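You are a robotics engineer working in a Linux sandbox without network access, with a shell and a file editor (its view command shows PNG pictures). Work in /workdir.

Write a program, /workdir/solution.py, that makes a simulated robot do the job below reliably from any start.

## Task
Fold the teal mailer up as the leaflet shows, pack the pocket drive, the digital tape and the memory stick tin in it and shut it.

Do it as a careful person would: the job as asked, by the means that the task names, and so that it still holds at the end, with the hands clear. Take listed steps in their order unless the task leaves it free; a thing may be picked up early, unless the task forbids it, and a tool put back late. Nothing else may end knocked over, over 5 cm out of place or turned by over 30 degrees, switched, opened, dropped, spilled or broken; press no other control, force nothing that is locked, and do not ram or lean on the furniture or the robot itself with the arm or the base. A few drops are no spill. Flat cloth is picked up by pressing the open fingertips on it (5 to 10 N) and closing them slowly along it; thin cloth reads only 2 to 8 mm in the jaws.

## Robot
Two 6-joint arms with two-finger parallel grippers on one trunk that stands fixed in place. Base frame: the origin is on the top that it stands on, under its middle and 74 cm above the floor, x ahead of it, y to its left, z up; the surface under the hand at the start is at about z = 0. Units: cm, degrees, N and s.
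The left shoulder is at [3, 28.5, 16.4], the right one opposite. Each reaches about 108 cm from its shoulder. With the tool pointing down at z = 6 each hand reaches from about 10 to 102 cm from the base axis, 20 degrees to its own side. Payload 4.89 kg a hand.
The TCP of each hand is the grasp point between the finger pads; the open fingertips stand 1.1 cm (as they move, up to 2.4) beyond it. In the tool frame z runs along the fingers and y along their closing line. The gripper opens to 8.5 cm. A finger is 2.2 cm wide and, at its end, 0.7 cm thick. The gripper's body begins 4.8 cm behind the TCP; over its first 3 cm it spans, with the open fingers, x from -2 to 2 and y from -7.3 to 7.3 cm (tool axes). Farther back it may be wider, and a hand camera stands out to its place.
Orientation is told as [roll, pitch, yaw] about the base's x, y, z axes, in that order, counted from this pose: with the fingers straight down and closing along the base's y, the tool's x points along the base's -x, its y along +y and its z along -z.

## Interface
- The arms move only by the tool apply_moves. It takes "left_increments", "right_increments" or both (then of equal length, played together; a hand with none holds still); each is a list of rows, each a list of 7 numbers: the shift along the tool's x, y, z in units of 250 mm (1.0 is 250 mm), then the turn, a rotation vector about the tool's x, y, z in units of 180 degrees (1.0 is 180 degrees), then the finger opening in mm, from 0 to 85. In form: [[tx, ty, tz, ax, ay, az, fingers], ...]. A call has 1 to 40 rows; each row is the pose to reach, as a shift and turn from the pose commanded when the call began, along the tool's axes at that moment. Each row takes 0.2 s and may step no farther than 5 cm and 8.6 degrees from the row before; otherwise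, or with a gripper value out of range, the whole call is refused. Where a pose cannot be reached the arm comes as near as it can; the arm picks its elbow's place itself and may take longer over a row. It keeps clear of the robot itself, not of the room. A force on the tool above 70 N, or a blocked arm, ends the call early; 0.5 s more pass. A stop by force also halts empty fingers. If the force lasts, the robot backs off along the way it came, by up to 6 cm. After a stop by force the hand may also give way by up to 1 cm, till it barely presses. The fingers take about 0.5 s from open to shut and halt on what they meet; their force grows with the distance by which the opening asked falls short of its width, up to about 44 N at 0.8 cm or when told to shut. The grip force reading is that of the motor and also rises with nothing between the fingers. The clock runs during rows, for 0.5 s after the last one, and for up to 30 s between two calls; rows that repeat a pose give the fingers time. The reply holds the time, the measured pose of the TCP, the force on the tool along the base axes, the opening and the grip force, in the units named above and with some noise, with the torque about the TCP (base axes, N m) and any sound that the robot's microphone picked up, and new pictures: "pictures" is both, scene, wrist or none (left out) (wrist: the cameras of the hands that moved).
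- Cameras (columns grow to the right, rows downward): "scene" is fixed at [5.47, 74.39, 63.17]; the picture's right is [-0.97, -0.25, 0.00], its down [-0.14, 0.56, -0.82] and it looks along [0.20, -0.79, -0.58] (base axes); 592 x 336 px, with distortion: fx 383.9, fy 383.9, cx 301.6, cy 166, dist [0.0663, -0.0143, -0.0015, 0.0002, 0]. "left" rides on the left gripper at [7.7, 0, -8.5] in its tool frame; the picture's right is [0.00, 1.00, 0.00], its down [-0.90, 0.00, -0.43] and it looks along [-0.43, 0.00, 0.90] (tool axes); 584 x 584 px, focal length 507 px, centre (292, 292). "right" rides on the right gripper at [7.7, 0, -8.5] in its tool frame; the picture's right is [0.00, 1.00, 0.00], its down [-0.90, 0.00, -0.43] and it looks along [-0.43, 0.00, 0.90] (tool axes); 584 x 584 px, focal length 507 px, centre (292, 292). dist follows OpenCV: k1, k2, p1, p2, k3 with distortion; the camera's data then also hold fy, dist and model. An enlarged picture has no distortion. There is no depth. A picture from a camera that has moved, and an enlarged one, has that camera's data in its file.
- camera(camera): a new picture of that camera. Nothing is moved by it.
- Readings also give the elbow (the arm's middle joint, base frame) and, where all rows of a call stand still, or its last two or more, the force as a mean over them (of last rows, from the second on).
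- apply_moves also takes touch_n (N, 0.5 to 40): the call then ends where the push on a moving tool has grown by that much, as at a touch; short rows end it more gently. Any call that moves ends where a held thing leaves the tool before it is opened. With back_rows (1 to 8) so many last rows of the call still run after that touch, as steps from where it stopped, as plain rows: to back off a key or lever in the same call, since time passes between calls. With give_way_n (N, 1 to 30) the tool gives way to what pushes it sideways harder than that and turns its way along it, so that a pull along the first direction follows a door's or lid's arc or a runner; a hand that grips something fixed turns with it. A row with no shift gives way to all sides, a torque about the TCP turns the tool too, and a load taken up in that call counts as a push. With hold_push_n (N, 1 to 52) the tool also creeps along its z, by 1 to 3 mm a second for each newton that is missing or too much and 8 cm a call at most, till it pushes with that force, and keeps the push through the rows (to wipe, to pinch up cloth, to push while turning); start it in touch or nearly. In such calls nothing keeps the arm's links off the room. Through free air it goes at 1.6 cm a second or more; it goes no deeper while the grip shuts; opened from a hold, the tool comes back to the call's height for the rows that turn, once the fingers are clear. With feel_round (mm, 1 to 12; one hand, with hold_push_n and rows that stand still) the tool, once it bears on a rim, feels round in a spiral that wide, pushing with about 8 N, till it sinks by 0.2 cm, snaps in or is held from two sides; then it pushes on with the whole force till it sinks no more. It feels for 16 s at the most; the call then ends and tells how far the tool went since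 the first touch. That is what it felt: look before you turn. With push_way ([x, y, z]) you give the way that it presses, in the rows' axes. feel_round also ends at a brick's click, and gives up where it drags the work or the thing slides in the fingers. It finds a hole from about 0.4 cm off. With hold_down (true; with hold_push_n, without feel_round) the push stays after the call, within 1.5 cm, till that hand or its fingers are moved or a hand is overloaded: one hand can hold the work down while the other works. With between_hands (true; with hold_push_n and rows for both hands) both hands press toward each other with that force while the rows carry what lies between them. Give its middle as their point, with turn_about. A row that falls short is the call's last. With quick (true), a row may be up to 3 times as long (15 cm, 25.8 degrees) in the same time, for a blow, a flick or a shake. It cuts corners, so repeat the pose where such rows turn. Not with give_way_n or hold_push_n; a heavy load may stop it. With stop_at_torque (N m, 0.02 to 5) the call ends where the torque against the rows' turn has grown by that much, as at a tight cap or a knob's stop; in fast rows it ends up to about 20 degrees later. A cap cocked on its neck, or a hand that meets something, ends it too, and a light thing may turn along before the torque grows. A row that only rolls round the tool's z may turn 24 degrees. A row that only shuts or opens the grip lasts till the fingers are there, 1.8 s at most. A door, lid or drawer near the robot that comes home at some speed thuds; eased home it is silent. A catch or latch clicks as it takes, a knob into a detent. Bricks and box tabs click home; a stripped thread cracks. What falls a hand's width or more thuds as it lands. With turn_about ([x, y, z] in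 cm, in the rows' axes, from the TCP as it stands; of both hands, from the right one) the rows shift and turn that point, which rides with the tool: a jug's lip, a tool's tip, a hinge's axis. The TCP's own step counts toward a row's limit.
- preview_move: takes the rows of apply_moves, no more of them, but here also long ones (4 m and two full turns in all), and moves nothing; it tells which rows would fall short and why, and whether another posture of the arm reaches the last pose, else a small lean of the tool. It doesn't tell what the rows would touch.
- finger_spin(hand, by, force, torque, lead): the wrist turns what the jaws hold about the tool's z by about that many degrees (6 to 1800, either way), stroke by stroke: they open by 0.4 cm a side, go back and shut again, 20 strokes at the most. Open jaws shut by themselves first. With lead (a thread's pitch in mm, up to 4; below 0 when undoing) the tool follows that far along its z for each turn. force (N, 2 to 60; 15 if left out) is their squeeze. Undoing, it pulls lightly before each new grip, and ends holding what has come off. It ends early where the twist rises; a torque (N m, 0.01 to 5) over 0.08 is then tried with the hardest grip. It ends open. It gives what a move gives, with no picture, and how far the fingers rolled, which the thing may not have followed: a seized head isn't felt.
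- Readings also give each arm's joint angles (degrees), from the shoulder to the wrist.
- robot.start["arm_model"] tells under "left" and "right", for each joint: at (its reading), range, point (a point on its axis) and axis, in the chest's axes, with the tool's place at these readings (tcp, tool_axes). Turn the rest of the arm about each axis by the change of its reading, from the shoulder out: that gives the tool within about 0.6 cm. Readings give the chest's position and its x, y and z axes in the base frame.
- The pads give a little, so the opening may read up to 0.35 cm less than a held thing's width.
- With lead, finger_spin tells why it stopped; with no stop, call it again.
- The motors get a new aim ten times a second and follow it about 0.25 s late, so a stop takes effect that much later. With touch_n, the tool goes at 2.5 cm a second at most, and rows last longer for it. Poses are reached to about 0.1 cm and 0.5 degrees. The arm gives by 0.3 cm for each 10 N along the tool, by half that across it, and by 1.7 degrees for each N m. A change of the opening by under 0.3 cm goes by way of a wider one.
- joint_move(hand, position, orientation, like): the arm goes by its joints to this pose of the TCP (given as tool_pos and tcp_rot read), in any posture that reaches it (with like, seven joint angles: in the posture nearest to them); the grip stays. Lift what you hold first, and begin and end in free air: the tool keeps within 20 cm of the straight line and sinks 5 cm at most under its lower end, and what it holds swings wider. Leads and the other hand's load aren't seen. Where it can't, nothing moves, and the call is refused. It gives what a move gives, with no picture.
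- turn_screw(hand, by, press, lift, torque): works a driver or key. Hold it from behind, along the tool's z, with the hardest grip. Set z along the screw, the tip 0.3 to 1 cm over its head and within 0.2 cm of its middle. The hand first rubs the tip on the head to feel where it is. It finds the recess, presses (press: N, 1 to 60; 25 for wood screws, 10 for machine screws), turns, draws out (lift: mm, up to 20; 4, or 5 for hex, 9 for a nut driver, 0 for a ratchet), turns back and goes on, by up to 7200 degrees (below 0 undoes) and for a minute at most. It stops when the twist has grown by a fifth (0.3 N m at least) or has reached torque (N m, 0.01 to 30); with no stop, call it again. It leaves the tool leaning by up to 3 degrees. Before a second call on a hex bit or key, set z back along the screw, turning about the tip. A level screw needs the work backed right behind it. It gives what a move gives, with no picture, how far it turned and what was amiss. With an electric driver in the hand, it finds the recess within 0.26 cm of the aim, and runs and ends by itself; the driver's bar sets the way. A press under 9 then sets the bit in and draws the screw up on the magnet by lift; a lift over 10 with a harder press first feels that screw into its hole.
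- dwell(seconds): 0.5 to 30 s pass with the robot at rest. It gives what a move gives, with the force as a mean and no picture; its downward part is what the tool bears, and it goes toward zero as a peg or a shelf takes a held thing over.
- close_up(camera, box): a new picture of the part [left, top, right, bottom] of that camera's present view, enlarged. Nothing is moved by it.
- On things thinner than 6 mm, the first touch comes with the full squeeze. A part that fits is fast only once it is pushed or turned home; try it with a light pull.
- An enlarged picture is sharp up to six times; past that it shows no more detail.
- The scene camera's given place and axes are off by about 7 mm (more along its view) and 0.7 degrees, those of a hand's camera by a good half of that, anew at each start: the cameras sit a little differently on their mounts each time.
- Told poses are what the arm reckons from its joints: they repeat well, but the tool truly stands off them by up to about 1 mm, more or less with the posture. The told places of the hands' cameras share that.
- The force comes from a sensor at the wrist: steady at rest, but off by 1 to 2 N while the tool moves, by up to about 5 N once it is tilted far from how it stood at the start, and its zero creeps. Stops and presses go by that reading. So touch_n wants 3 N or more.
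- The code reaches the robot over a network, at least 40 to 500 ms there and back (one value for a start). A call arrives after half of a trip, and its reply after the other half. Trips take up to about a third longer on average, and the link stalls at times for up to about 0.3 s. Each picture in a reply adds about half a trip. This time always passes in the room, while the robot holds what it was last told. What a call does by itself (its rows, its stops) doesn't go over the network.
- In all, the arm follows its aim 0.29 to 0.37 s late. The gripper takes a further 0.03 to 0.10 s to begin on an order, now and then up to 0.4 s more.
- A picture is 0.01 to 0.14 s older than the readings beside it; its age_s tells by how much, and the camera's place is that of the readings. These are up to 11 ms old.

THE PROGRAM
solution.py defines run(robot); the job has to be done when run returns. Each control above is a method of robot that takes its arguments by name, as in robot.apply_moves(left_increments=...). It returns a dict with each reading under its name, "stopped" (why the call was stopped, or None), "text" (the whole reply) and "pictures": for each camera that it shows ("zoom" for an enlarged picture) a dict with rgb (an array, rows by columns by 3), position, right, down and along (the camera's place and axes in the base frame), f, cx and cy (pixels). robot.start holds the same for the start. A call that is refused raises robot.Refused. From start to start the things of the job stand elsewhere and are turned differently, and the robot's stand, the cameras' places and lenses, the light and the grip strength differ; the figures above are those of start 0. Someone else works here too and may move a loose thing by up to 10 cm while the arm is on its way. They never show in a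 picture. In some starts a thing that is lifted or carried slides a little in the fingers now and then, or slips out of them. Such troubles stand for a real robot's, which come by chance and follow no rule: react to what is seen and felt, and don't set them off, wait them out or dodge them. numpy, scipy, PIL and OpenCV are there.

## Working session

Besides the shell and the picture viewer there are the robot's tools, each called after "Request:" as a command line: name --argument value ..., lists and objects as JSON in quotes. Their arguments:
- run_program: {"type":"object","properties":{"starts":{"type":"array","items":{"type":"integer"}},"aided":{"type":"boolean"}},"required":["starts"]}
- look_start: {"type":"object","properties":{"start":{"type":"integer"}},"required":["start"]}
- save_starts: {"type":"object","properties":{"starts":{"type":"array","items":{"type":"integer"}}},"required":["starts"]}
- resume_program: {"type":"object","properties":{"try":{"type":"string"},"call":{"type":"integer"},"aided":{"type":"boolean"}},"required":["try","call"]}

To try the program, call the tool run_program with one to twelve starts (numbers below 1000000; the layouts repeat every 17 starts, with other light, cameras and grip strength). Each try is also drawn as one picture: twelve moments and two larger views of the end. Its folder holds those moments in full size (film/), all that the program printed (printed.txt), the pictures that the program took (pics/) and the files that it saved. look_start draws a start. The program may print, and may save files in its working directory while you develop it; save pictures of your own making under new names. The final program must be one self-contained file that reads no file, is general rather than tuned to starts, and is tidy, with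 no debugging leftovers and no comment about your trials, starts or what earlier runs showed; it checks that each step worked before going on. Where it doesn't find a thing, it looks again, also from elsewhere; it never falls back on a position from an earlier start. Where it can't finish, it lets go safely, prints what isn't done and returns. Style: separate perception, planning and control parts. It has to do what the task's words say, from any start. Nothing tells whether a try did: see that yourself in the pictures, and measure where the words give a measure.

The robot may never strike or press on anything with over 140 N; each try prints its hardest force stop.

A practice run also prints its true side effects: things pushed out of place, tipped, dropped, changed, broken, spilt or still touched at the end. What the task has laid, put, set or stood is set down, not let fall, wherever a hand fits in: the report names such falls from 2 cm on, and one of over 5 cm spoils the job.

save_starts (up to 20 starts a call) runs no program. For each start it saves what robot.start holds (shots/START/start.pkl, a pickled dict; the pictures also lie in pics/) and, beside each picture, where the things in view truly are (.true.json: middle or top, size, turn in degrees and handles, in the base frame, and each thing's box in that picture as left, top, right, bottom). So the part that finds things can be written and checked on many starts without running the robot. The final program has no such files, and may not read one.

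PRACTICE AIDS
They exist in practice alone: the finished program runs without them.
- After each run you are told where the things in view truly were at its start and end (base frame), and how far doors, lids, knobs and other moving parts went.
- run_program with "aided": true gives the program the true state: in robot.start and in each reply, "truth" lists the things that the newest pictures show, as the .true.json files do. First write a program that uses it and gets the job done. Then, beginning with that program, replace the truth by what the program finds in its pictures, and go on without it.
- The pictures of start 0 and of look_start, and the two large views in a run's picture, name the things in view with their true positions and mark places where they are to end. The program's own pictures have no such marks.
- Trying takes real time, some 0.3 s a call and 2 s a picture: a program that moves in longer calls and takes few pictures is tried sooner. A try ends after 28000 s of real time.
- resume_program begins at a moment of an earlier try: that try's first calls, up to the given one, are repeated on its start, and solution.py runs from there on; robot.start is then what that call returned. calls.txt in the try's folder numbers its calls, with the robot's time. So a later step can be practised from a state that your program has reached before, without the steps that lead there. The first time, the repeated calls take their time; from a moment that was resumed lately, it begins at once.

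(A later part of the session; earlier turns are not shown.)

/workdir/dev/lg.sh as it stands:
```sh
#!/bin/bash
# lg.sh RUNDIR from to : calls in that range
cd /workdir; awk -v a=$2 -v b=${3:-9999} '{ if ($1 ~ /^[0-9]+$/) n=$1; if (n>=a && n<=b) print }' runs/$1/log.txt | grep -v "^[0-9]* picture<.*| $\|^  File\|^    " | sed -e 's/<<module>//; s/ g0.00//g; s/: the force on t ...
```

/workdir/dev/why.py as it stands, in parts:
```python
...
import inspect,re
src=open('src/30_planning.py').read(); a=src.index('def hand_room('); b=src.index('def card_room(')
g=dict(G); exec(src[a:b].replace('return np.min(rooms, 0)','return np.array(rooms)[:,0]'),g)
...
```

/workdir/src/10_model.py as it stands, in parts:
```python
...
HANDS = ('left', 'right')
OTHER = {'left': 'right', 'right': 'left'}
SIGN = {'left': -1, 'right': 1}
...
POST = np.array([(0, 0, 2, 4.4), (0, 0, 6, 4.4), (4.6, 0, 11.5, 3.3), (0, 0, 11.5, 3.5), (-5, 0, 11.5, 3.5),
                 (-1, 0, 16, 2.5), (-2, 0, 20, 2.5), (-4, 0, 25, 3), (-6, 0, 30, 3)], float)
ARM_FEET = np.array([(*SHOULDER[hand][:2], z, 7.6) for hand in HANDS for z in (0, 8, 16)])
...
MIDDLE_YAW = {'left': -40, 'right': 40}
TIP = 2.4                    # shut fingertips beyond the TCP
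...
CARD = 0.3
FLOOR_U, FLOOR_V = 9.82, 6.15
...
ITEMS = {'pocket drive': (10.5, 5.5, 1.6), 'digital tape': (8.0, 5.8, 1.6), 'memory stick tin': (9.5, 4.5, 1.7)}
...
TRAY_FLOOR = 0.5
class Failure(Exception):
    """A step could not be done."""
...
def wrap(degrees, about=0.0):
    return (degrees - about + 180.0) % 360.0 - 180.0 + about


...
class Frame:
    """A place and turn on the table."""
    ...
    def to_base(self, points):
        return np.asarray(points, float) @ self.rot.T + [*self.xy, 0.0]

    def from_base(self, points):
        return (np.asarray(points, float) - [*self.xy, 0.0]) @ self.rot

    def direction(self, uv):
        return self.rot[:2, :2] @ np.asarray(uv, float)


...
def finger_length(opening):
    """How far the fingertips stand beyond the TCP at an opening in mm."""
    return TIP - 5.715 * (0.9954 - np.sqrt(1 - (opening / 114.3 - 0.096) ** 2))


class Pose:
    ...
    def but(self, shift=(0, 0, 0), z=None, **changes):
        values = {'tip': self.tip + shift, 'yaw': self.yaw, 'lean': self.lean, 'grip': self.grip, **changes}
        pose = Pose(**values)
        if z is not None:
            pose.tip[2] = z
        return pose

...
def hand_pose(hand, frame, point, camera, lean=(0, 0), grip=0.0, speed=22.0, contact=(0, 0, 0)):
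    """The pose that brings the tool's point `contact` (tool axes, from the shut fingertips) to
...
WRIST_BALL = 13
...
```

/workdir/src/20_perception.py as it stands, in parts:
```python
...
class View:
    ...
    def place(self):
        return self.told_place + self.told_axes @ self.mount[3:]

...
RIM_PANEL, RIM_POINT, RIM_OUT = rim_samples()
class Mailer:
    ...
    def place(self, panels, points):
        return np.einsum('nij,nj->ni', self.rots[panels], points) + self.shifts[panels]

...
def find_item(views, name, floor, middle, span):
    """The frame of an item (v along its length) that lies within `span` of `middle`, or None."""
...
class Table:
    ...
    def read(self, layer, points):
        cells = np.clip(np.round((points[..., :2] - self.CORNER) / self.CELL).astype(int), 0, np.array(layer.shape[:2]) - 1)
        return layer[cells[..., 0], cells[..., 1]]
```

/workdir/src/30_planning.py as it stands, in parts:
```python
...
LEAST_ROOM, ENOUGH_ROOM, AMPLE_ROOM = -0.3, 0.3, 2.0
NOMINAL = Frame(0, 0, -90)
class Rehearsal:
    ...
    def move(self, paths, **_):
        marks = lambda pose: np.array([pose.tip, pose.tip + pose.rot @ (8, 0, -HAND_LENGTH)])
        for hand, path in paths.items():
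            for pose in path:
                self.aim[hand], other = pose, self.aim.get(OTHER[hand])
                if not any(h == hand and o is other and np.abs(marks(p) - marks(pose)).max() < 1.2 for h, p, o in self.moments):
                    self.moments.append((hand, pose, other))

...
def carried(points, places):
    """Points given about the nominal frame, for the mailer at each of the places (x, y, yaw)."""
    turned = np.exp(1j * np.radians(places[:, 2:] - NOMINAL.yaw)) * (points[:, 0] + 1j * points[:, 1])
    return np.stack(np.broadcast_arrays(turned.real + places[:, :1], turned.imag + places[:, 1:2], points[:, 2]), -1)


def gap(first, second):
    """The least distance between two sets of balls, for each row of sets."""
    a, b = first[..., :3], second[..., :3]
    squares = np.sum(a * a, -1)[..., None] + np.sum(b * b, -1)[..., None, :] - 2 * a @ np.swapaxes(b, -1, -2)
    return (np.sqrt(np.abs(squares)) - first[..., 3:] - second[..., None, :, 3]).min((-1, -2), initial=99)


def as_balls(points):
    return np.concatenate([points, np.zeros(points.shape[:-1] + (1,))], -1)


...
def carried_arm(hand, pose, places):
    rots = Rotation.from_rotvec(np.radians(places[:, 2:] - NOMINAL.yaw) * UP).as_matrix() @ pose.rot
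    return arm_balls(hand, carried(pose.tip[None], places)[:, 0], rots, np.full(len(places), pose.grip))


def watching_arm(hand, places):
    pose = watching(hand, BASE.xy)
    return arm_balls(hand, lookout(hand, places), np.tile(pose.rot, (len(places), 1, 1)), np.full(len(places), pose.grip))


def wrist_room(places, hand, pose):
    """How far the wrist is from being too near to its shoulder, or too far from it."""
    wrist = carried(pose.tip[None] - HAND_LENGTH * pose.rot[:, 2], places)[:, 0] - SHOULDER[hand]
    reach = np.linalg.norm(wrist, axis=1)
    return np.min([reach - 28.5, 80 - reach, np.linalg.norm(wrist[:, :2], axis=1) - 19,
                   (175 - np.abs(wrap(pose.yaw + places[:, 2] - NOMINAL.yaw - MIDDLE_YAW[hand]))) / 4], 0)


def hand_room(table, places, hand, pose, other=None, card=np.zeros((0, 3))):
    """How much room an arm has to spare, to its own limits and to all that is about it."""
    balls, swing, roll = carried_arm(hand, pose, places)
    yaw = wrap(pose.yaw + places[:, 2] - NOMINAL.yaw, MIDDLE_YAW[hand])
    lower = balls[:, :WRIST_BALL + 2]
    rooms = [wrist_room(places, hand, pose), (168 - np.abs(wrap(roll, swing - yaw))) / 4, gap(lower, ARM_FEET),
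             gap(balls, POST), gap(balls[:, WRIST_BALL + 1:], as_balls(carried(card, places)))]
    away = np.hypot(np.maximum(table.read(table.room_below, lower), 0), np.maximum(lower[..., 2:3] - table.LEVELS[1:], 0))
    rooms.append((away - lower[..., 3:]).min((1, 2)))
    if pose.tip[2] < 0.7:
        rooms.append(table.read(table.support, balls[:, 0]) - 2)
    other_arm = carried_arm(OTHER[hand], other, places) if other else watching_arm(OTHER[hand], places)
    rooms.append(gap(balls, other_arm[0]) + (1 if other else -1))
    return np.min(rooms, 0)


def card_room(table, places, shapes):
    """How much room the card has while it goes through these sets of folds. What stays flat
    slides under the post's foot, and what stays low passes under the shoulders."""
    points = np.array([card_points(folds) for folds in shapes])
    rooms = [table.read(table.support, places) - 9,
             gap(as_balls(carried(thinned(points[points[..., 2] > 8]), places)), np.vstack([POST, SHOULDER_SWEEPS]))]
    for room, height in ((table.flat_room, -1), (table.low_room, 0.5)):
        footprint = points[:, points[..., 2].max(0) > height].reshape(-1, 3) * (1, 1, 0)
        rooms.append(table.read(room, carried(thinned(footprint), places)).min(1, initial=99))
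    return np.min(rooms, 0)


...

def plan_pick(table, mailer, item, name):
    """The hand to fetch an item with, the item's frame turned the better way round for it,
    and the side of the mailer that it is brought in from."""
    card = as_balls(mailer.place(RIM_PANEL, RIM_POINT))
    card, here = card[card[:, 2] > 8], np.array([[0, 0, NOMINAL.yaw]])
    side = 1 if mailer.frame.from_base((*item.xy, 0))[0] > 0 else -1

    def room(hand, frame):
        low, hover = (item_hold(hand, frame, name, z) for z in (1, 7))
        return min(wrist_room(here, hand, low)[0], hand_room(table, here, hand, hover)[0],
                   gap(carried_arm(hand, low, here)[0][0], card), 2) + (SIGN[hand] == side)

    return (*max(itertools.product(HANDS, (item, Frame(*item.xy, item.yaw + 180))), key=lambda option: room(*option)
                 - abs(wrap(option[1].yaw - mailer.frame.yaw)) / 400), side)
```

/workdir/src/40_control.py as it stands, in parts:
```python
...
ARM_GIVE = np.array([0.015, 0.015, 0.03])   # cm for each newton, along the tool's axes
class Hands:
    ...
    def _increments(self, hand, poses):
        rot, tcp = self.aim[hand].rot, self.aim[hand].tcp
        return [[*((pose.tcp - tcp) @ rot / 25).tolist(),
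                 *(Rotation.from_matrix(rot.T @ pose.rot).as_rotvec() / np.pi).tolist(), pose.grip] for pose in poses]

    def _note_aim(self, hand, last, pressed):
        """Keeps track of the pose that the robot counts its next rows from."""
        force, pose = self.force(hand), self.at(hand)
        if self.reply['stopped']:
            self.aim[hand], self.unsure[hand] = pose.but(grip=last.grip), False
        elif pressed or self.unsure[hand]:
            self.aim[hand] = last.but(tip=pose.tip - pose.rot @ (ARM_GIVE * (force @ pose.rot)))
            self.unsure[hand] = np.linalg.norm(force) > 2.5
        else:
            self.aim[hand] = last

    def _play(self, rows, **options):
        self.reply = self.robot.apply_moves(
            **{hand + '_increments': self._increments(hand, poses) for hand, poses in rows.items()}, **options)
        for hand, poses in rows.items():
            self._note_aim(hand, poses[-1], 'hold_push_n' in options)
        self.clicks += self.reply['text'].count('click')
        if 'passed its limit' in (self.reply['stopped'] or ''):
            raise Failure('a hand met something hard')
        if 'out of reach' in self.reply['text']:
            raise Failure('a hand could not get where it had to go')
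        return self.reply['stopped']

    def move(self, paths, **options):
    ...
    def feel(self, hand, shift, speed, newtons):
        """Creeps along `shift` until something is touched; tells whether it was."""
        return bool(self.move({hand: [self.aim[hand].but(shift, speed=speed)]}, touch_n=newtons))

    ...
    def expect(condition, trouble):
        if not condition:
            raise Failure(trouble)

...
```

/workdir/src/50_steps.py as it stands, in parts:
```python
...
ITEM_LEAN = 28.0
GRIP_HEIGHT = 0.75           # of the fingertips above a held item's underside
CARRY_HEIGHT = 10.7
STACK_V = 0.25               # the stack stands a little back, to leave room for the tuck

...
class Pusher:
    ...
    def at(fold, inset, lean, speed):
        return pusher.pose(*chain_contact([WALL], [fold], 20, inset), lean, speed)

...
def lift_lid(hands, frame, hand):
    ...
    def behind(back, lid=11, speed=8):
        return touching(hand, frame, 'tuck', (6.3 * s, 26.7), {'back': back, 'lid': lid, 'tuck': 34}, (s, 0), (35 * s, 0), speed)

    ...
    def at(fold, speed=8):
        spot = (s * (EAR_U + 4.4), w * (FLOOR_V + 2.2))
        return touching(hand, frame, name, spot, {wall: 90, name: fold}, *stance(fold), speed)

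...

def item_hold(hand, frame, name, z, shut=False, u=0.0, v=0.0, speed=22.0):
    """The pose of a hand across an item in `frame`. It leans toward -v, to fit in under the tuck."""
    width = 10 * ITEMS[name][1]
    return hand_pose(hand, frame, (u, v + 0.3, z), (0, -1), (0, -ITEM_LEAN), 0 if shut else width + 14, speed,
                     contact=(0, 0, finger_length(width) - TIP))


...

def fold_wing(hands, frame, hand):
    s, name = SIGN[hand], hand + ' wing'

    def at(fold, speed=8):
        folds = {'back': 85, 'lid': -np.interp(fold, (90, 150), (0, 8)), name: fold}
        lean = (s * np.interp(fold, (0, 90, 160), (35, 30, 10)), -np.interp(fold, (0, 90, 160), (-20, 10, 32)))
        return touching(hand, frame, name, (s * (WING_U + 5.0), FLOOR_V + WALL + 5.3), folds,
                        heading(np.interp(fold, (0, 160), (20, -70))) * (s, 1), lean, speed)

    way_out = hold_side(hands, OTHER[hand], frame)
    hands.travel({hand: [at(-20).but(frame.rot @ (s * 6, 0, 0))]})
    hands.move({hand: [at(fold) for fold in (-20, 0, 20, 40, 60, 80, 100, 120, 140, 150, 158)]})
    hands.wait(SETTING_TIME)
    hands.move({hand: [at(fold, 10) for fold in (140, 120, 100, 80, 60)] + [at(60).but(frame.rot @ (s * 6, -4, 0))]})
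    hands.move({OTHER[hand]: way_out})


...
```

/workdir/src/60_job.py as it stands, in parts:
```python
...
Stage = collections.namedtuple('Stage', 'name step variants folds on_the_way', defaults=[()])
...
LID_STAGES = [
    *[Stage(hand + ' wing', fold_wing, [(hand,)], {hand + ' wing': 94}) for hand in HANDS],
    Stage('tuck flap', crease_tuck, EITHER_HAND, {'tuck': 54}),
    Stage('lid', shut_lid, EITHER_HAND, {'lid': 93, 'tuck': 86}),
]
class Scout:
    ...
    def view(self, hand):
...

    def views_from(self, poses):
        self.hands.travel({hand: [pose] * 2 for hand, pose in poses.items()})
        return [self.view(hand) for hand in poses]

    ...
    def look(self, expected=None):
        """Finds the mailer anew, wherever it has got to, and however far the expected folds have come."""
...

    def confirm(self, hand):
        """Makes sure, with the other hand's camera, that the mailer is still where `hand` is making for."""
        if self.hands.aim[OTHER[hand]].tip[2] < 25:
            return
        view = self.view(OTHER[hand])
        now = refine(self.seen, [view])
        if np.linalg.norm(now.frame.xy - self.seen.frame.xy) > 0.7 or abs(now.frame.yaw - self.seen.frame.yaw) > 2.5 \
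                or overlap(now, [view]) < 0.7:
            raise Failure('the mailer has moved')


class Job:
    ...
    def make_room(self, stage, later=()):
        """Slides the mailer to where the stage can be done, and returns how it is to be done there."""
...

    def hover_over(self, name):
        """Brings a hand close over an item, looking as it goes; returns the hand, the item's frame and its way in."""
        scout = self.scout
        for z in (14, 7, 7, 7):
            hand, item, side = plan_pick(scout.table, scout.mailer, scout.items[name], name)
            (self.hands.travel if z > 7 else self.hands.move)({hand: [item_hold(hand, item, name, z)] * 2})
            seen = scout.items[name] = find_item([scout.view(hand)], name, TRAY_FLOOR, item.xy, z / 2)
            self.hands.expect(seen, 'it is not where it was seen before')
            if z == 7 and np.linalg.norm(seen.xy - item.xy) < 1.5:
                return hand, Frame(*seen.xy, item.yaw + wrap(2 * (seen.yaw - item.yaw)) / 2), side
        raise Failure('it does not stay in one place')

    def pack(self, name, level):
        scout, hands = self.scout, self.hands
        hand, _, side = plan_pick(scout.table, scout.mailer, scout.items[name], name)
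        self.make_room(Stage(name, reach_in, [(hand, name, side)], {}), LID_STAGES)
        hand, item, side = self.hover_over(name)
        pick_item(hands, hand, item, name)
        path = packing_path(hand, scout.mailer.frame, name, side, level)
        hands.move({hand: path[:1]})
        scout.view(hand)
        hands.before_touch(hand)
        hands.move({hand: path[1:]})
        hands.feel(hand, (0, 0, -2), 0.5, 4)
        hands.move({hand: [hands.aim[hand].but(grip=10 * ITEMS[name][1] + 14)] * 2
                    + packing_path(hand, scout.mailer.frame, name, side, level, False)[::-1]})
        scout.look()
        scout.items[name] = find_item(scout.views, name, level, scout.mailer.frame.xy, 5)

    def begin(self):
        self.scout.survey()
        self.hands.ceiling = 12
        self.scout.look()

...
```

```bash
cd /workdir && ls runs/035_start0 | grep -v "^view\|^state"; grep -rl "masters" runs/*/*.txt | head; dev/lg.sh 035_start0 60 | cut -c1-170 | head -130
```

```text
calls.txt
film
film.png
log.txt
pics
printed.txt
solution.py
 LOOK (19.0 8.8 -96) err (-0.05 0.07) 0.0 ov 0.89 F=85 lfe=-28 rfe=-28 B=87 L=2 T=29 lbe=-17 rbe=-15 0.2s
== 3 fold the left ears call 60 t 167.8
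 PLAN left ears left (37.0 9.0 -96) 4.0s
61 travel<take_handle 176.3 L(-4.0 -6.7 9.32) g4.63 | 
63 take_handle<slide_by_handle 180.4 L(-4.1 -6.1 1.49) g0.29 | M[18.8, 8.8, 0.2] y-96 t0 F=90 B=86
64 slide_by_handle<make_room 187.5 L(-4.1 -6.0 1.51) g0.29 f(-1 0 5) | M[36.8, 8.9, 0.2] y-96 t0 B=83
65 slide_by_handle<make_room 191.1 L(-4.0 -5.9 11.16) g3.00 | 
66 travel<views_from 194.5 L(-18.6 -1.5 42.29) g8.52 f(1 1 0) R(20.7 2.4 42.08) g8.52 | 
 LOOK (36.9 8.9 -96) err (-0.05 0.14) -0.2 ov 0.91 F=90 lfe=-27 rfe=-27 B=83 L=3 T=25 lbe=-18 rbe=-18 0.2s
 ROOM ['left'] 2.0
69 travel<press_on 199.3 R(6.4 -0.6 9.00) | 
71 press_on<press_on_floor 201.6 R(6.4 -0.5 0.67) f(-1 0 0) | 
72 press_down<press_on 203.8 R(6.4 -0.5 0.29) f(6 -6 29) | 
73 travel<fold_ears 211.3 L(-6.3 2.7 2.51) f(-1 0 0) rf(5 -5 29) | M[36.9, 8.9, 0.2] y-96 t0 lbe=144
74 wait<fold_ears 215.8 rf(5 -4 28) | 
75 fold_ears<fold 218.1 L(-16.9 3.1 9.29) f(1 1 -1) rf(2 -4 29) | B=81 lbe=83
76 fold_ears<fold 225.0 L(-6.3 -3.5 2.57) f(0 2 0) rf(4 2 30) | M[37.4, 8.8, 0.2] y-99 t0 F=83 lfe=154
77 wait<fold_ears 229.5 rf(3 2 30) | 
78 fold_ears<fold 232.0 L(-16.8 -4.3 9.26) f(1 1 0) rf(3 2 30) | lfe=89
79 fold_ears<fold 234.3 R(15.6 -1.9 9.66) | M[37.3, 8.8, 0.2] y-99 t0
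80 travel<views_from 238.9 L(-18.5 -3.1 42.29) g8.52 f(0 1 0) R(20.5 2.8 42.02) g8.52 | 
 LOOK (37.4 8.8 -99) err (-0.01 0.05) 0.3 ov 0.90 F=82 lfe=86 rfe=-27 B=81 L=-0 T=37 lbe=83 rbe=-18 0.4s
== 4 fold the right ears call 82 t 238.9
 ROOM ['right'] 1.0
83 travel<press_on 243.8 L(-6.3 -0.7 9.12) f(0 1 0) | 
85 press_on<press_on_floor 246.2 L(-6.4 -0.7 0.80) f(0 1 1) | 
86 press_down<press_on 248.4 L(-6.4 -0.7 0.27) f(-2 -7 29) | 
87 travel<fold_ears 256.1 lf(-2 -6 29) R(6.5 2.8 2.40) f(1 -1 1) | B=84 rbe=144
88 wait<fold_ears 260.6 lf(-2 -6 29) | 
89 fold_ears<fold 262.9 lf(-2 -6 29) R(17.0 3.1 9.11) | B=82 rbe=83
90 fold_ears<fold 269.8 lf(-1 -3 30) R(6.5 -3.2 2.42) f(1 1 0) | M[37.7, 8.7, 0.2] y-97 t0 F=85 rfe=151
91 wait<fold_ears 274.3 lf(-1 -3 30) | 
92 fold_ears<fold 276.8 lf(-1 -2 29) R(16.9 -3.9 9.03) | F=83 rfe=88
93 fold_ears<fold 279.0 L(-15.6 -2.1 9.90) f(0 1 1) | 
94 travel<views_from 284.1 L(-18.8 -2.5 42.01) g8.52 f(0 1 0) R(20.5 2.2 42.10) g8.52 f(-1 0 0) | 
 LOOK (37.7 8.7 -97) err (0.01 0.05) -0.1 ov 0.84 F=84 lfe=84 rfe=29 B=79 L=13 T=30 lbe=83 rbe=34 0.3s
== 5 fold the right side wall call 96 t 284.1
 ROOM ['right'] 2.2
97 travel<press_on 288.8 L(-6.4 -0.7 8.95) f(0 1 0) | 
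99 press_on<press_on_floor 291.1 L(-6.5 -0.7 0.52) f(0 1 1) | 
100 press_down<press_on 293.4 L(-6.5 -0.6 0.29) f(-4 -5 31) | 
101 travel<roll_side 296.6 lf(-4 -5 31) R(26.5 -0.8 6.14) f(-1 0 0) | 
102 lift_edge<roll_side 298.3 lf(-4 -5 31) R(26.4 -0.7 0.33) f(-1 0 1) | 
103 feel<lift_edge 301.1 lf(-4 -5 31) R(26.4 -0.7 0.01) stopped in row 9 | 
104 feel<lift_edge 304.5 lf(-1 -5 30) R(25.6 -0.7 0.04) f(1 0 0) stopped in row 12 | 
105 lift_edge<roll_side 307.8 lf(-4 -4 30) R(20.4 -0.7 6.82) f(4 -3 13) | M[37.7, 8.8, 0.2] y-97 t0 rt=3 ri=74
106 roll_side<fold 316.3 lf(-4 -3 30) R(8.6 -0.7 9.36) g5.47 f(0 -1 2) | rbe=88 ro=82 rt=10 ri=70
107 knead<roll_side 318.1 lf(-4 -3 30) R(8.4 -0.6 7.49) g5.88 f(-1 0 2) | ri=87
108 knead<roll_side 319.8 lf(-4 -3 30) R(8.2 -0.7 6.20) g5.08 f(0 0 2) | ro=85 ri=102
109 knead<roll_side 321.2 lf(-4 -3 30) R(8.2 -0.6 5.43) g4.00 f(-1 0 2) | rfe=90 rbe=90 ro=90 ri=115
110 knead<roll_side 322.7 lf(-4 -3 31) R(8.4 -0.7 4.91) g3.04 f(1 0 -2) stopped in row 3: the held thing left the tool; the commanded pose is now the measured one | M[37.
111 knead<roll_side 324.2 lf(-4 -3 30) R(8.4 -0.6 4.55) g3.04 f(1 0 4) | ri=133
112 knead<roll_side 325.6 lf(-3 -3 30) R(8.9 -0.7 3.98) g2.08 f(2 0 13) | M[37.8, 8.7, 0.2] y-97 t0 rt=32 ri=127
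113 knead<roll_side 327.1 lf(-4 -3 30) R(9.2 -0.7 3.58) g1.32 f(2 -4 16) | rt=49 ri=124
114 knead<roll_side 329.2 lf(-3 -2 30) R(9.3 -0.0 2.66) g1.44 f(-3 -1 3) | rt=52 ri=122
115 knead<roll_side 330.6 lf(-3 -2 30) R(9.3 0.1 1.68) g1.44 f(-3 0 3) | 
116 grip<roll_side 332.1 lf(-3 -2 30) R(9.5 0.0 1.53) g0.96 f(-1 2 2) | rt=58
117 roll_side<fold 334.5 lf(-3 -2 30) R(9.4 0.0 1.01) g0.92 f(4 -1 21) | rt=60 ri=120
118 press_down<roll_side 338.4 lf(-3 -2 30) R(9.4 -0.0 0.72) g0.92 f(8 -4 45) | B=83 rt=80 ri=101
119 grip<roll_side 339.8 lf(-3 -1 29) R(9.2 -0.1 0.66) g1.40 f(6 -4 43) heard: click, click | rt=85 ri=96
120 press_down<roll_side 342.8 lf(-3 -1 29) R(9.2 -0.0 0.62) g1.40 f(6 -5 45) | rt=89 ri=91
121 roll_side<fold 345.7 lf(-3 -2 29) R(15.8 -5.3 10.52) g2.81 | 
122 roll_side<fold 347.9 L(-15.5 -2.3 9.88) f(1 1 0) | 
123 travel<views_from 353.0 L(-18.9 -2.2 42.06) g8.52 f(0 2 0) R(20.5 2.5 41.97) g8.52 | 
 LOOK (37.8 8.8 -97) err (-0.13 0.02) -0.1 ov 0.89 F=85 lfe=84 rfe=83 B=85 L=-1 T=30 lbe=84 rbe=84 ro=89 rt=90 ri=90 0.3s
== 6 fold the left side wall call 125 t 353.0
 PLAN left side wall left (32.5 -1.5 -96) 5.0s
126 travel<take_handle 362.3 L(-4.1 -6.7 8.97) g4.60 f(0 1 1) | 
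128 take_handle<slide_by_handle 366.6 L(-4.3 -6.1 1.17) g0.29 f(0 2 1) | M[37.7, 8.7, 0.2] y-97 t0 F=90
129 slide_by_handle<make_room 371.1 L(-4.3 -6.1 1.15) g0.29 f(0 1 1) | M[32.3, -1.6, 0.2] y-96 t0
130 slide_by_handle<make_room 373.4 L(-4.2 -6.1 10.94) g3.00 f(0 1 0) | 
131 travel<views_from 376.8 L(-19.8 -1.7 42.01) g8.47 f(1 1 0) R(19.7 2.3 41.93) g8.52 f(-1 0 0) | 
 LOOK (32.4 -1.6 -96) err (-0.03 0.07) -0.4 ov 0.89 F=91 lfe=82 rfe=85 B=85 L=-0 T=30 lbe=84 rbe=83 ro=89 rt=90 ri=90 0.4s
 ROOM ['left'] 2.9
134 travel<hold_side 383.5 R(9.5 -4.7 9.47) g2.83 | 
136 hold_side<roll_side 386.8 R(9.5 -3.1 4.00) g0.96 f(0 -1 2) | 
137 travel<roll_side 390.0 L(-26.5 -0.6 6.06) f(0 1 0) | 
138 lift_edge<roll_side 391.7 L(-26.5 -0.7 0.31) f(0 1 1) | 
139 feel<lift_edge 394.4 L(-26.5 -0.6 0.03) f(0 1 1) stopped in row 9 | 
140 feel<lift_edge 398.2 L(-25.7 -0.7 0.05) f(0 1 0) stopped in row 15 | M[32.3, -1.8, 0.2] y-96 t0
141 lift_edge<roll_side 401.5 L(-20.5 -1.0 6.68) f(-1 2 1) rf(2 0 1) | M[32.3, -2.0, 0.2] y-97 t0 lt=8 li=68
142 lift_edge<roll_side 406.9 L(-21.0 -1.0 5.50) f(-1 1 1) | M[32.3, -1.8, 0.2] y-97 t0 lo=3 li=61
143 roll_side<fold 415.4 L(-8.8 -0.8 9.44) g5.47 f(0 1 2) | lbe=90 lo=90 li=58
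144 knead<roll_side 417.2 L(-8.4 -0.8 7.58) g5.88 f(1 1 2) | M[32.3, -1.7, 0.2] y-97 t0 lt=12 li=79
145 knead<roll_side 418.8 L(-8.3 -0.9 6.24) g5.12 f(1 1 2) | M[32.4, -1.7, 0.2] y-97 t0 li=99
146 knead<roll_side 420.3 L(-8.3 -0.9 5.49) g3.92 f(0 1 2) | lt=10 li=115
147 knead<roll_side 421.9 L(-8.6 -0.7 4.32) g3.04 f(1 1 3) | M[32.3, -1.7, 0.2] y-96 t0 li=135
148 knead<roll_side 423.6 L(-8.9 -0.8 3.59) g2.11 f(1 1 0) stopped in row 2: the held thing left the tool; the commanded pose is now the measured one | M[32.4, -1.7, 0.2]
149 knead<roll_side 424.9 L(-8.9 -0.8 3.57) g2.08 f(3 1 4) rf(-2 1 1) | 
150 knead<roll_side 426.3 L(-9.4 -0.7 3.29) g1.20 f(3 0 10) | lt=50 li=124
151 knead<roll_side 428.4 L(-9.4 -0.3 2.51) g1.40 f(3 0 3) rf(-4 1 1) | M[32.5, -1.6, 0.2] y-97 t0 lt=52
152 knead<roll_side 429.9 L(-9.5 -0.2 1.57) g1.40 f(3 1 3) rf(-4 0 1) | M[32.5, -1.7, 0.2] y-97 t0 lt=54
153 grip<roll_side 431.3 L(-9.5 -0.2 1.49) g0.92 f(2 1 2) rf(-4 1 0) | M[32.5, -1.6, 0.2] y-97 t0 lt=59 li=121
154 roll_side<fold 433.8 L(-9.5 -0.2 1.05) g0.96 f(0 -2 23) rf(-4 1 0) | M[32.5, -1.7, 0.2] y-97 t0 lt=61 li=119
155 press_down<roll_side 437.6 L(-9.5 -0.2 0.70) g0.96 f(-2 -5 45) rf(-3 1 1) heard: click, click | lt=90 li=90
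156 grip<roll_side 439.1 L(-9.4 -0.2 0.63) g1.36 f(-2 -7 44) rf(-3 2 1) | lt=92 li=88
157 press_down<roll_side 442.1 L(-9.4 -0.2 0.63) g1.40 f(1 -5 46) rf(-3 1 1) | 
158 roll_side<fold 445.0 L(-15.7 -5.2 10.56) g2.76 f(0 1 0) | M[32.4, -1.7, 0.2] y-96 t0 lt=90
159 roll_side<fold 447.5 R(15.4 -5.8 10.48) g2.81 f(-1 0 1) | rt=87
160 travel<views_from 452.5 L(-20.0 -2.1 42.06) g8.47 f(0 1 1) R(20.0 2.1 42.03) g8.52 | 
 LOOK (32.4 -1.6 -96) err (-0.06 -0.02) -0.5 ov 0.89 F=91 lfe=86 rfe=85 B=85 L=0 T=30 lbe=84 rbe=84 ro=89 rt=90 ri=90 lo=90 lt=91 li=90 0.4s
== 7 pack the pocket drive call 162 t 452.5
 ROOM ['right', 'pocket drive', 1] 1.2
163 travel<hover_over 457.7 R(7.1 24.4 13.62) g6.91 | 
 ITEM pocket drive (56.2 -11.7 54) err (-0.16 -0.03) 0.2s
165 hover_over<pack 460.0 R(7.4 24.4 6.63) g6.91 f(-1 0 0) | 
 ITEM pocket drive (56.1 -11.7 54) err (-0.17 0.14) 0.2s
167 pick_item<pack 461.9 R(7.4 24.2 3.58) g6.91 f(-1 0 0) | 
168 feel<pick_item 464.7 R(7.4 24.2 0.95) g6.91 | 
169 feel<pick_item 467.2 R(7.4 24.3 0.38) g6.91 stopped in row 8 | tin[46.5, -25.5, 1.3] y145 t0
170 pick_item<pack 469.2 R(7.2 24.2 0.70) g5.52 f(0 0 3) | drive[56.1, -11.6, 1.3] y144 t0 tin[46.5, -25.4, 1.4] y145 t0
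171 pick_item<pack 471.5 R(7.2 24.1 10.32) g5.52 f(0 0 -1) | drive[56.0, -11.6, 10.9] y144 t0
172 pack<run 476.7 R(17.1 14.8 10.23) g5.52 f(0 0 1) | M[27.2, 1.5, 0.2] y-130 t0 L=2 rw=2 drive[27.1, -21.1, 10.8] y-6 t0
Traceback (most recent call last):
<run_path>.Failure: the mailer has moved
```

```bash
cd /workdir && dev/lg.sh 031_start7 0 | cut -c1-200; cat dev/exp_close2.py
```

```text
start M[29.9, -6.0, 0.2] y-90 t0 F=84 B=86 L=2 T=54 rfe=90 rbe=90 ro=90 rt=85 ri=95 lw=96 rw=96 drive[30.6, -5.8, 1.1] y-180 t0 tape[30.4, -6.0, 2.7] y-180 t0 tin[30.4, -5.9, 4.4] y-180 t0
1 begin<run None | 
2 run 390.4 R(-0.0 7.4 1.52) f(1 1 0) | lo=90 lt=88 li=91
3 run 394.8 L(-0.0 7.0 22.18) g6.92 | 
4 run 396.7 L(-0.0 4.8 18.99) g5.65 f(2 1 2) | L=5 T=67
5 knead<run 397.9 L(-0.0 4.4 18.15) g5.15 f(1 0 2) | T=85
6 knead<run 399.0 L(0.0 4.1 17.15) g4.72 f(2 1 4) | L=8 T=104
7 knead<run 400.4 L(-0.0 1.7 15.95) g4.80 f(1 1 3) rf(0 2 -1) | L=20
8 knead<run 401.9 L(0.0 -0.8 13.50) g5.15 f(0 -1 5) | L=39 T=105
9 knead<run 403.2 L(0.0 -2.1 11.22) g5.15 f(2 -1 5) | L=54
10 knead<run 404.7 L(-0.0 -2.7 9.78) g4.88 f(0 1 3) stopped in row 2: the held thing left the tool; the commanded pose is now the measured one | M[30.0, -6.0, 0.2] y-90 t0 L=66 T=104 drive[30.8, -5.8,
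11 knead<run 405.6 L(-0.0 -2.7 9.72) g4.88 f(0 0 4) | 
12 knead<run 406.7 L(0.0 -3.2 8.57) g4.85 f(0 -1 5) | L=75 T=95 tape[30.6, -6.0, 2.7] y-180 t0 tin[30.7, -5.9, 4.4] y-180 t0
13 zoom<run None | 
14 knead<run 408.4 L(0.0 -3.6 8.42) g5.55 f(1 1 4) | M[29.9, -6.0, 0.2] y-90 t0 drive[30.6, -5.8, 1.1] y-180 t0 tape[30.5, -6.0, 2.7] y-180 t0
15 knead<run 409.6 L(-0.0 -4.1 8.73) g6.28 f(0 1 3) | M[29.8, -6.0, 0.2] y-90 t0 tape[30.4, -5.9, 2.7] y-180 t0 tin[30.6, -5.8, 4.4] y-180 t0
16 run 410.7 L(0.0 -4.6 8.40) g6.60 f(-1 0 4) | L=84 T=92 drive[30.5, -5.8, 1.1] y-180 t0
17 run 411.6 L(0.0 -4.7 7.88) g6.60 f(1 0 3) | L=90 T=88
18 run 413.2 L(0.0 -4.7 7.21) g6.60 f(0 0 3) | L=95 T=84
19 wait<run 417.8 lf(0 0 3) | 
20 zoom<run None | lfe=90
21 run 420.8 L(-20.0 -2.4 15.12) g6.60 f(1 0 1) R(17.9 10.5 6.50) f(0 2 0) | 
22 wait<run 426.3 | 
23 zoom<run None | 
24 wait<run 442.0 | 
25 zoom<run None | 
def run(robot):
    robot, H, F = begin(robot)
    h, o = 'left', 'right'; s = -1
    END = FLOOR_V + WALL + LID + TUCK
    back = touching(o, F, 'back', (0, FLOOR_V + 1.5), {'back': 85}, (0.7, 0.7), (22, 38))
    J = lambda *a, **k: lid_jaws(h, F, *a, **k)
    H.move({o: [side_hold(o, F, 4, 25, -3.2)] * 2 + [side_hold(o, F, 10, 25, -4.7), side_hold(o, F, 11, 0, -5).but(F.rot @ (11, 0, 0)), back.but(F.rot @ (19, 2, 3)), back.but(F.rot @ (0, 2, 0)), back.but(speed=4)]})
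    H.move({h: [J(-8, 40, 1, 6).but(z=28), J(-10, 45, 1, 6).but((0, 0, 1.5))]})
    H.move({h: [J(-5, 54, 1, 5.2), J(-3, 65, 1.3, 5), J(0, 75, 1.5, 4.8)]})
    H.knead(h, [J(2, 90, 2, 4.5), J(5, 108, 2.5, 4.5), J(20, 108, 3, 4.5), J(40, 108, 3.5, 4.5), J(56, 108, 4, 4.2)])
    H.knead(h, [J(67, 108, 4, 3.7), J(76, 100, 4, 3.0)])
    zoom(robot, F.to_base((0, 0, 8)), 50)
    def top(lid, lean, grip, speed=4):
        p = on_panel('lid', 0, FLOOR_V + WALL + LID - 4, {'back': 87, 'lid': lid})
        return hand_pose(h, F, p, (s, 0), (0, lean), grip, speed, contact=(0, -s * grip / 20, finger_length(grip) - TIP))
    H.knead(h, [top(77, -18, 55), top(78, -5, 62)])
    H.move({h: [top(85, 8, 66)]})
    H.move({h: [top(90, 12, 66)]})
    H.move({h: [top(95, 12, 66, 1)]})
    H.wait(4)
    zoom(robot, F.to_base((0, 0, 8)), 50)
    H.move({h: [top(90, 12, 66, 2), top(80, 12, 66), top(70, 12, 66), top(50, 0, 66).but(F.rot @ (-20, 0, 3))], o: [back.but(F.rot @ (3, 3, 0)), back.but(F.rot @ (18, 3, 5))]})
    H.wait(5)
    zoom(robot, F.to_base((0, 0, 8)), 40)
    H.wait(15)
    zoom(robot, F.to_base((0, 0, 8)), 40)
```

```bash
cd /workdir && python - <<'EOF'
import re
def sub(path, old, new, count=1):
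    s=open(path).read(); assert old in s, (path, old[:60]); open(path,'w').write(s.replace(old,new,count))
def cut(path, start, end, new):
    s=open(path).read(); a=s.index(start); b=s.index(end,a) if end else len(s); open(path,'w').write(s[:a]+new+s[b:])
open('dev/ed.py','w').write('''def sub(path, old, new, count=1):
    path='/workdir/'+path; s=open(path).read(); assert old in s, (path, old[:60]); open(path,'w').write(s.replace(old,new,count))
def cut(path, start, end, new):
    path='/workdir/'+path; s=open(path).read(); a=s.index(start); b=s.index(end,a+1) if end else len(s); open(path,'w').write(s[:a]+new+s[b:])
M,P,L,C,S,J=('src/%s.py'%n for n in ('10_model','20_perception','30_planning','40_control','50_steps','60_job'))
''')
C='src/40_control.py'; S='src/50_steps.py'; L='src/30_planning.py'; J='src/60_job.py'
cut(C,'    def _note_aim','        self.clicks +=','''    def _note_aim(self, hand, last, pressed):
        """Keeps track of the pose that the robot counts its next rows from."""
        force, pose = self.force(hand), self.at(hand)
        if pressed or self.unsure[hand]:
            self.aim[hand] = last.but(tip=pose.tip - pose.rot @ (ARM_GIVE * (force @ pose.rot)))
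            self.unsure[hand] = np.linalg.norm(force) > 2.5
        else:
            self.aim[hand] = last

    def aim_where_they_are(self):
        self.aim = {hand: self.at(hand) for hand in HANDS}

    def _play(self, rows, **options):
        increments = {hand + '_increments': self._increments(hand, poses) for hand, poses in rows.items()}
        try:
            self.reply = self.robot.apply_moves(**increments, **options)
        except self.robot.Refused as refusal:
            raise Failure(f'the robot refused a move ({refusal})') from refusal
        for hand, poses in rows.items():
            self._note_aim(hand, poses[-1], 'hold_push_n' in options)
        if self.reply['stopped']:
            self.aim_where_they_are()
''')
# planning
cut(L,'def hand_room','def card_room','''def arm_room(table, places, hand, pose):
    """The balls round an arm, and how much room it has to its own limits and to all that stands fast."""
    balls, swing, roll = carried_arm(hand, pose, places)
    yaw = wrap(pose.yaw + places[:, 2] - NOMINAL.yaw, MIDDLE_YAW[hand])
    lower = balls[:, :WRIST_BALL + 2]
    away = np.hypot(np.maximum(table.read(table.room_below, lower), 0), np.maximum(lower[..., 2:3] - table.LEVELS[1:], 0))
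    rooms = [wrist_room(places, hand, pose), (168 - np.abs(wrap(roll, swing - yaw))) / 4, gap(lower, ARM_FEET),
             gap(balls, POST), (away - lower[..., 3:]).min((1, 2))]
    if pose.tip[2] < 0.7:
        rooms.append(table.read(table.support, balls[:, 0]) - 2)
    return balls, np.min(rooms, 0)


def hand_room(table, places, hand, pose, other=None, card=np.zeros((0, 3))):
    """How much room an arm has, also to the standing card and to the other arm."""
    balls, room = arm_room(table, places, hand, pose)
    other_arm = carried_arm(OTHER[hand], other, places) if other else watching_arm(OTHER[hand], places)
    return np.min([room, gap(balls[:, WRIST_BALL + 1:], as_balls(carried(card, places))),
                   gap(balls, other_arm[0]) + (1 if other else -1)], 0)


''')
cut(L,'def plan_pick',None,'''def carry_routes(mailer, item, hand):
    """Ways (rows of x, y, yaw) for an item round the lid and over the hand's own side wall."""
    v = mailer.frame.from_base((*item.xy, 0))[1]
    first, last = wrap(np.array([item.yaw, mailer.frame.yaw]), MIDDLE_YAW[hand] - 90)
    for out, turned in itertools.product(SIGN[hand] * np.arange(14, 36, 5), ((0, 0.5), (0, 1), (0.4, 0.8), (1, 1))):
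        spots = [item.xy, *mailer.frame.to_base([(out, v, 0), (out, ENTRY_V, 0), (0, ENTRY_V, 0)])[:, :2]]
        corners = np.c_[spots, first + (last - first) * np.array([0, *turned, 1])]
        legs = [np.linspace(a, b, int(np.abs((b - a) / (3, 3, 7.5)).max()) + 2)[1:] for a, b in zip(corners, corners[1:])]
        yield np.vstack([corners[0], *legs])


def plan_carry(table, mailer, item, name, hand):
    """The merit of the best way for this hand to take an item to the box, and the item's frames along it."""
    card = as_balls(mailer.place(RIM_PANEL, RIM_POINT))
    tall, ends = card[card[:, 2] > 9][::2], np.array([(-2.5, 0, CARRY_HEIGHT), (2.5, 0, CARRY_HEIGHT)])
    low, high = (item_hold(hand, NOMINAL, name, z) for z in (1, CARRY_HEIGHT))

    def merit(route):
        balls, rooms = arm_room(table, route, hand, high)
        rooms = np.r_[np.min([rooms, gap(balls, tall) - 1, gap(as_balls(carried(ends, route)), tall) - 4], 0),
                      wrist_room(route[:1], hand, low), gap(carried_arm(hand, low, route[:1])[0], card)]
        return min(rooms.min(), AMPLE_ROOM) + np.minimum(rooms, AMPLE_ROOM).mean() - len(route) / 40

    route = max(carry_routes(mailer, item, hand), key=merit)
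    return merit(route), [Frame(*place) for place in route]


def plan_pick(table, mailer, item, name):
    """The hand to fetch an item with, and the item's frame turned the better way round for it."""
    return max(itertools.product(HANDS, (item, Frame(*item.xy, item.yaw + 180))),
               key=lambda option: plan_carry(table, mailer, option[1], name, option[0])[0])


''')
sub(S,"(6.3 * s, 26.7)","(6.3 * s, 26.4)")
sub(S,"STACK_V = 0.25 ","ENTRY_V = -3.0               # items come in ahead of the overhanging tuck\nSTACK_V = 0.25 ")
cut(S,'def item_hold','def fold_wing','''def item_hold(hand, frame, name, z, shut=False, speed=22.0):
    """The pose of a hand across an item in `frame`. It leans toward -v, to fit in under the tuck."""
    width = 10 * ITEMS[name][1]
    return hand_pose(hand, frame, (0, 0.3, z), (0, -1), (0, -ITEM_LEAN), 0 if shut else width + 14, speed,
                     contact=(0, 0, finger_length(width) - TIP))


def holds_item(hands, hand, name):
    return hands.aim[hand].grip == 0 and abs(hands.width(hand) - ITEMS[name][1]) < 0.4


def carry(hands, hand, name, stops, speed):
    """Takes a held item through `stops`, each a frame and a height."""
    hands.move({hand: [item_hold(hand, frame, name, z, True, speed) for frame, z in stops + stops[-1:]]})
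    hands.expect(holds_item(hands, hand, name), 'it slipped out of the fingers')


def pick_item(hands, hand, item, name):
    """Feels for what the item lies on, grips it just above that, and lifts it."""
    hands.move({hand: [item_hold(hand, item, name, 4)]})
    hands.expect(not hands.feel(hand, (0, 0, -2.7), 1.5, 8), 'the fingers came down on something')
    hands.feel(hand, (0, 0, -1.6), 0.5, 4)
    low = hands.aim[hand].but((0, 0, 0.55), speed=3)
    hands.move({hand: [low] + [low.but(grip=0)] * 3})
    hands.expect(holds_item(hands, hand, name), 'it is not between the fingers')
    carry(hands, hand, name, [(item, CARRY_HEIGHT)], 8)


def set_item_down(hands, hand, place, name, level):
    """Lowers a held item till it bears on something, lets go and rises."""
    carry(hands, hand, name, [(place, CARRY_HEIGHT - 1.5), (place, level + GRIP_HEIGHT + 1.2)], 6)
    hands.feel(hand, (0, 0, -2.2), 0.5, 4)
    clear = item_hold(hand, place, name, CARRY_HEIGHT - 1.5, speed=10)
    hands.move({hand: [hands.aim[hand].but(grip=clear.grip)] * 2 + [clear]})


def leave_box(hands, frame, hand, name):
    hands.move({hand: [item_hold(hand, frame.shifted(u, ENTRY_V), name, CARRY_HEIGHT) for u in (0, 14 * SIGN[hand])]})


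def reach_in(hands, frame, hand, name):
    set_item_down(hands, hand, frame.shifted(0, STACK_V), name, CARD)
    leave_box(hands, frame, hand, name)


def withdraw(hands, frame):
    """Lets go of the card, and takes each hand up and away from the lid."""
    for hand in sorted(HANDS, key=lambda hand: hands.force(hand)[2]):
        pose = hands.at(hand)
        pose = pose.but(grip=max(pose.grip, 28) if hands.width(hand) > 0.1 else 0)
        u, v, z = frame.from_base(pose.tip)
        raised = pose.but(z=max(z + 2, CARRY_HEIGHT), speed=10)
        if z < 25:
            hands.move({hand: [pose] * 2 + [raised, raised.but(frame.rot @ (3 * np.sign(u), 3 * np.sign(v - FLOOR_V), 1))]})


''')
sub('src/10_model.py','''    def direction(self, uv):''','''    def shifted(self, u, v, turned=0.0):
        return Frame(*self.to_base((u, v, 0))[:2], self.yaw + turned)

    def direction(self, uv):''')
sub(J,'''        return [self.view(hand) for hand in poses]''','''        self.hands.aim_where_they_are()
        return [self.view(hand) for hand in poses]''')
cut(J,'    def hover_over','    def begin','''    def hover_over(self, name):
        """Brings a hand close over an item, looking as it goes; returns the hand and the item's frame."""
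        scout = self.scout
        hand, item = plan_pick(scout.table, scout.mailer, scout.items[name], name)
        for z in (14, 7, 7, 7):
            (self.hands.travel if z > 7 else self.hands.move)({hand: [item_hold(hand, item, name, z)] * 2})
            before, item = item, scout.item_near(hand, name, item, TRAY_FLOOR, z / 2)
            if z == 7 and np.linalg.norm(item.xy - before.xy) < 1.5:
                return hand, item
        raise Failure('it does not stay in one place')

    def pack(self, name, level):
        scout, hands = self.scout, self.hands
        hand, _ = plan_pick(scout.table, scout.mailer, scout.items[name], name)
        self.make_room(Stage(name, reach_in, [(hand, name)], {}), LID_STAGES)
        hand, item = self.hover_over(name)
        _, route = plan_carry(scout.table, scout.mailer, item, name, hand)
        pick_item(hands, hand, item, name)
        carry(hands, hand, name, [(place, CARRY_HEIGHT) for place in route], 22)
        held = scout.item_near(hand, name, route[-1], CARRY_HEIGHT - GRIP_HEIGHT, 2.5)
        hands.before_touch(hand)
        u, v, _ = held.from_base((*route[-1].xy, 0))
        set_item_down(hands, hand, scout.mailer.frame.shifted(u, STACK_V + v, route[-1].yaw - held.yaw), name, level)
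        leave_box(hands, scout.mailer.frame, hand, name)
        scout.look()
        scout.items[name] = find_item(scout.views, name, level, scout.mailer.frame.xy, 5)

''')
sub(J,'''    def confirm(self, hand):''','''    def item_near(self, hand, name, guess, floor, span):
        """The frame of an item close to a hand's camera, the same way round as `guess`."""
        seen = self.items[name] = find_item([self.view(hand)], name, floor, guess.xy, span)
        self.hands.expect(seen, 'it is not where it was expected')
        return Frame(*seen.xy, guess.yaw + wrap(2 * (seen.yaw - guess.yaw)) / 2)

    def confirm(self, hand):''')
EOF
cat dev/plan_test.py; dev/build.sh dev/exp_job.py
```

```text
import sys; sys.path.insert(0,'dev')
from data import *
import os
def table_of(d):
    vs,mounts=survey_views(d); m,xy,yaw=pickle.load(open(d+'/cal.pkl','rb'))
    for h in HANDS: mounts[h][:]=m[h]
    M=Mailer(Frame(*xy,yaw),{}); its=[Frame(*vs[-1].truth[n]['centre'][:2],vs[-1].truth[n]['yaw']+90) for n in ITEMS]
    return Table(vs,M,its),M,its
if __name__=='__main__':
  for d in [d for d in SURVEYS if not sys.argv[1:] or d.split('start')[-1] in sys.argv[1:]]:
    tb,M,its=table_of(d); print(d[-11:],M.frame.xy,round(M.frame.yaw))
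    for k,st in enumerate(TRAY_STAGES+LID_STAGES):
        t=time.time(); after={**M.folds,**st.folds}
        try:
            hand,route=(None,None) if room_in_place(tb,M,st).max()>ENOUGH_ROOM else plan_move(tb,M,st,(TRAY_STAGES+LID_STAGES)[k+1:])
            F=route[-1] if route else M.frame; var=st.variants[room_in_place(tb,M.moved(F),st).argmax()]
            r=room_in_place(tb,M.moved(F),st).max()
            txt=f"{[v for v in var if not callable(v)]} room {r:.1f}"
            if route:
                P=np.array([[*f.xy,f.yaw] for f in route]); txt+=f" by {hand} to {F.xy} {wrap(F.yaw):.0f} n={len(route)} card {card_room(tb,P,[M.folds]).min():.1f}"+(f" hand {hand_room(tb,P,hand,handle(hand,NOMINAL)).min():.1f}" if hand else '')
        except Failure as e: txt=str(e); F=M.frame
        print('  ',st.name,txt,f'{time.time()-t:.0f}s'); M=Mailer(F,after)
```

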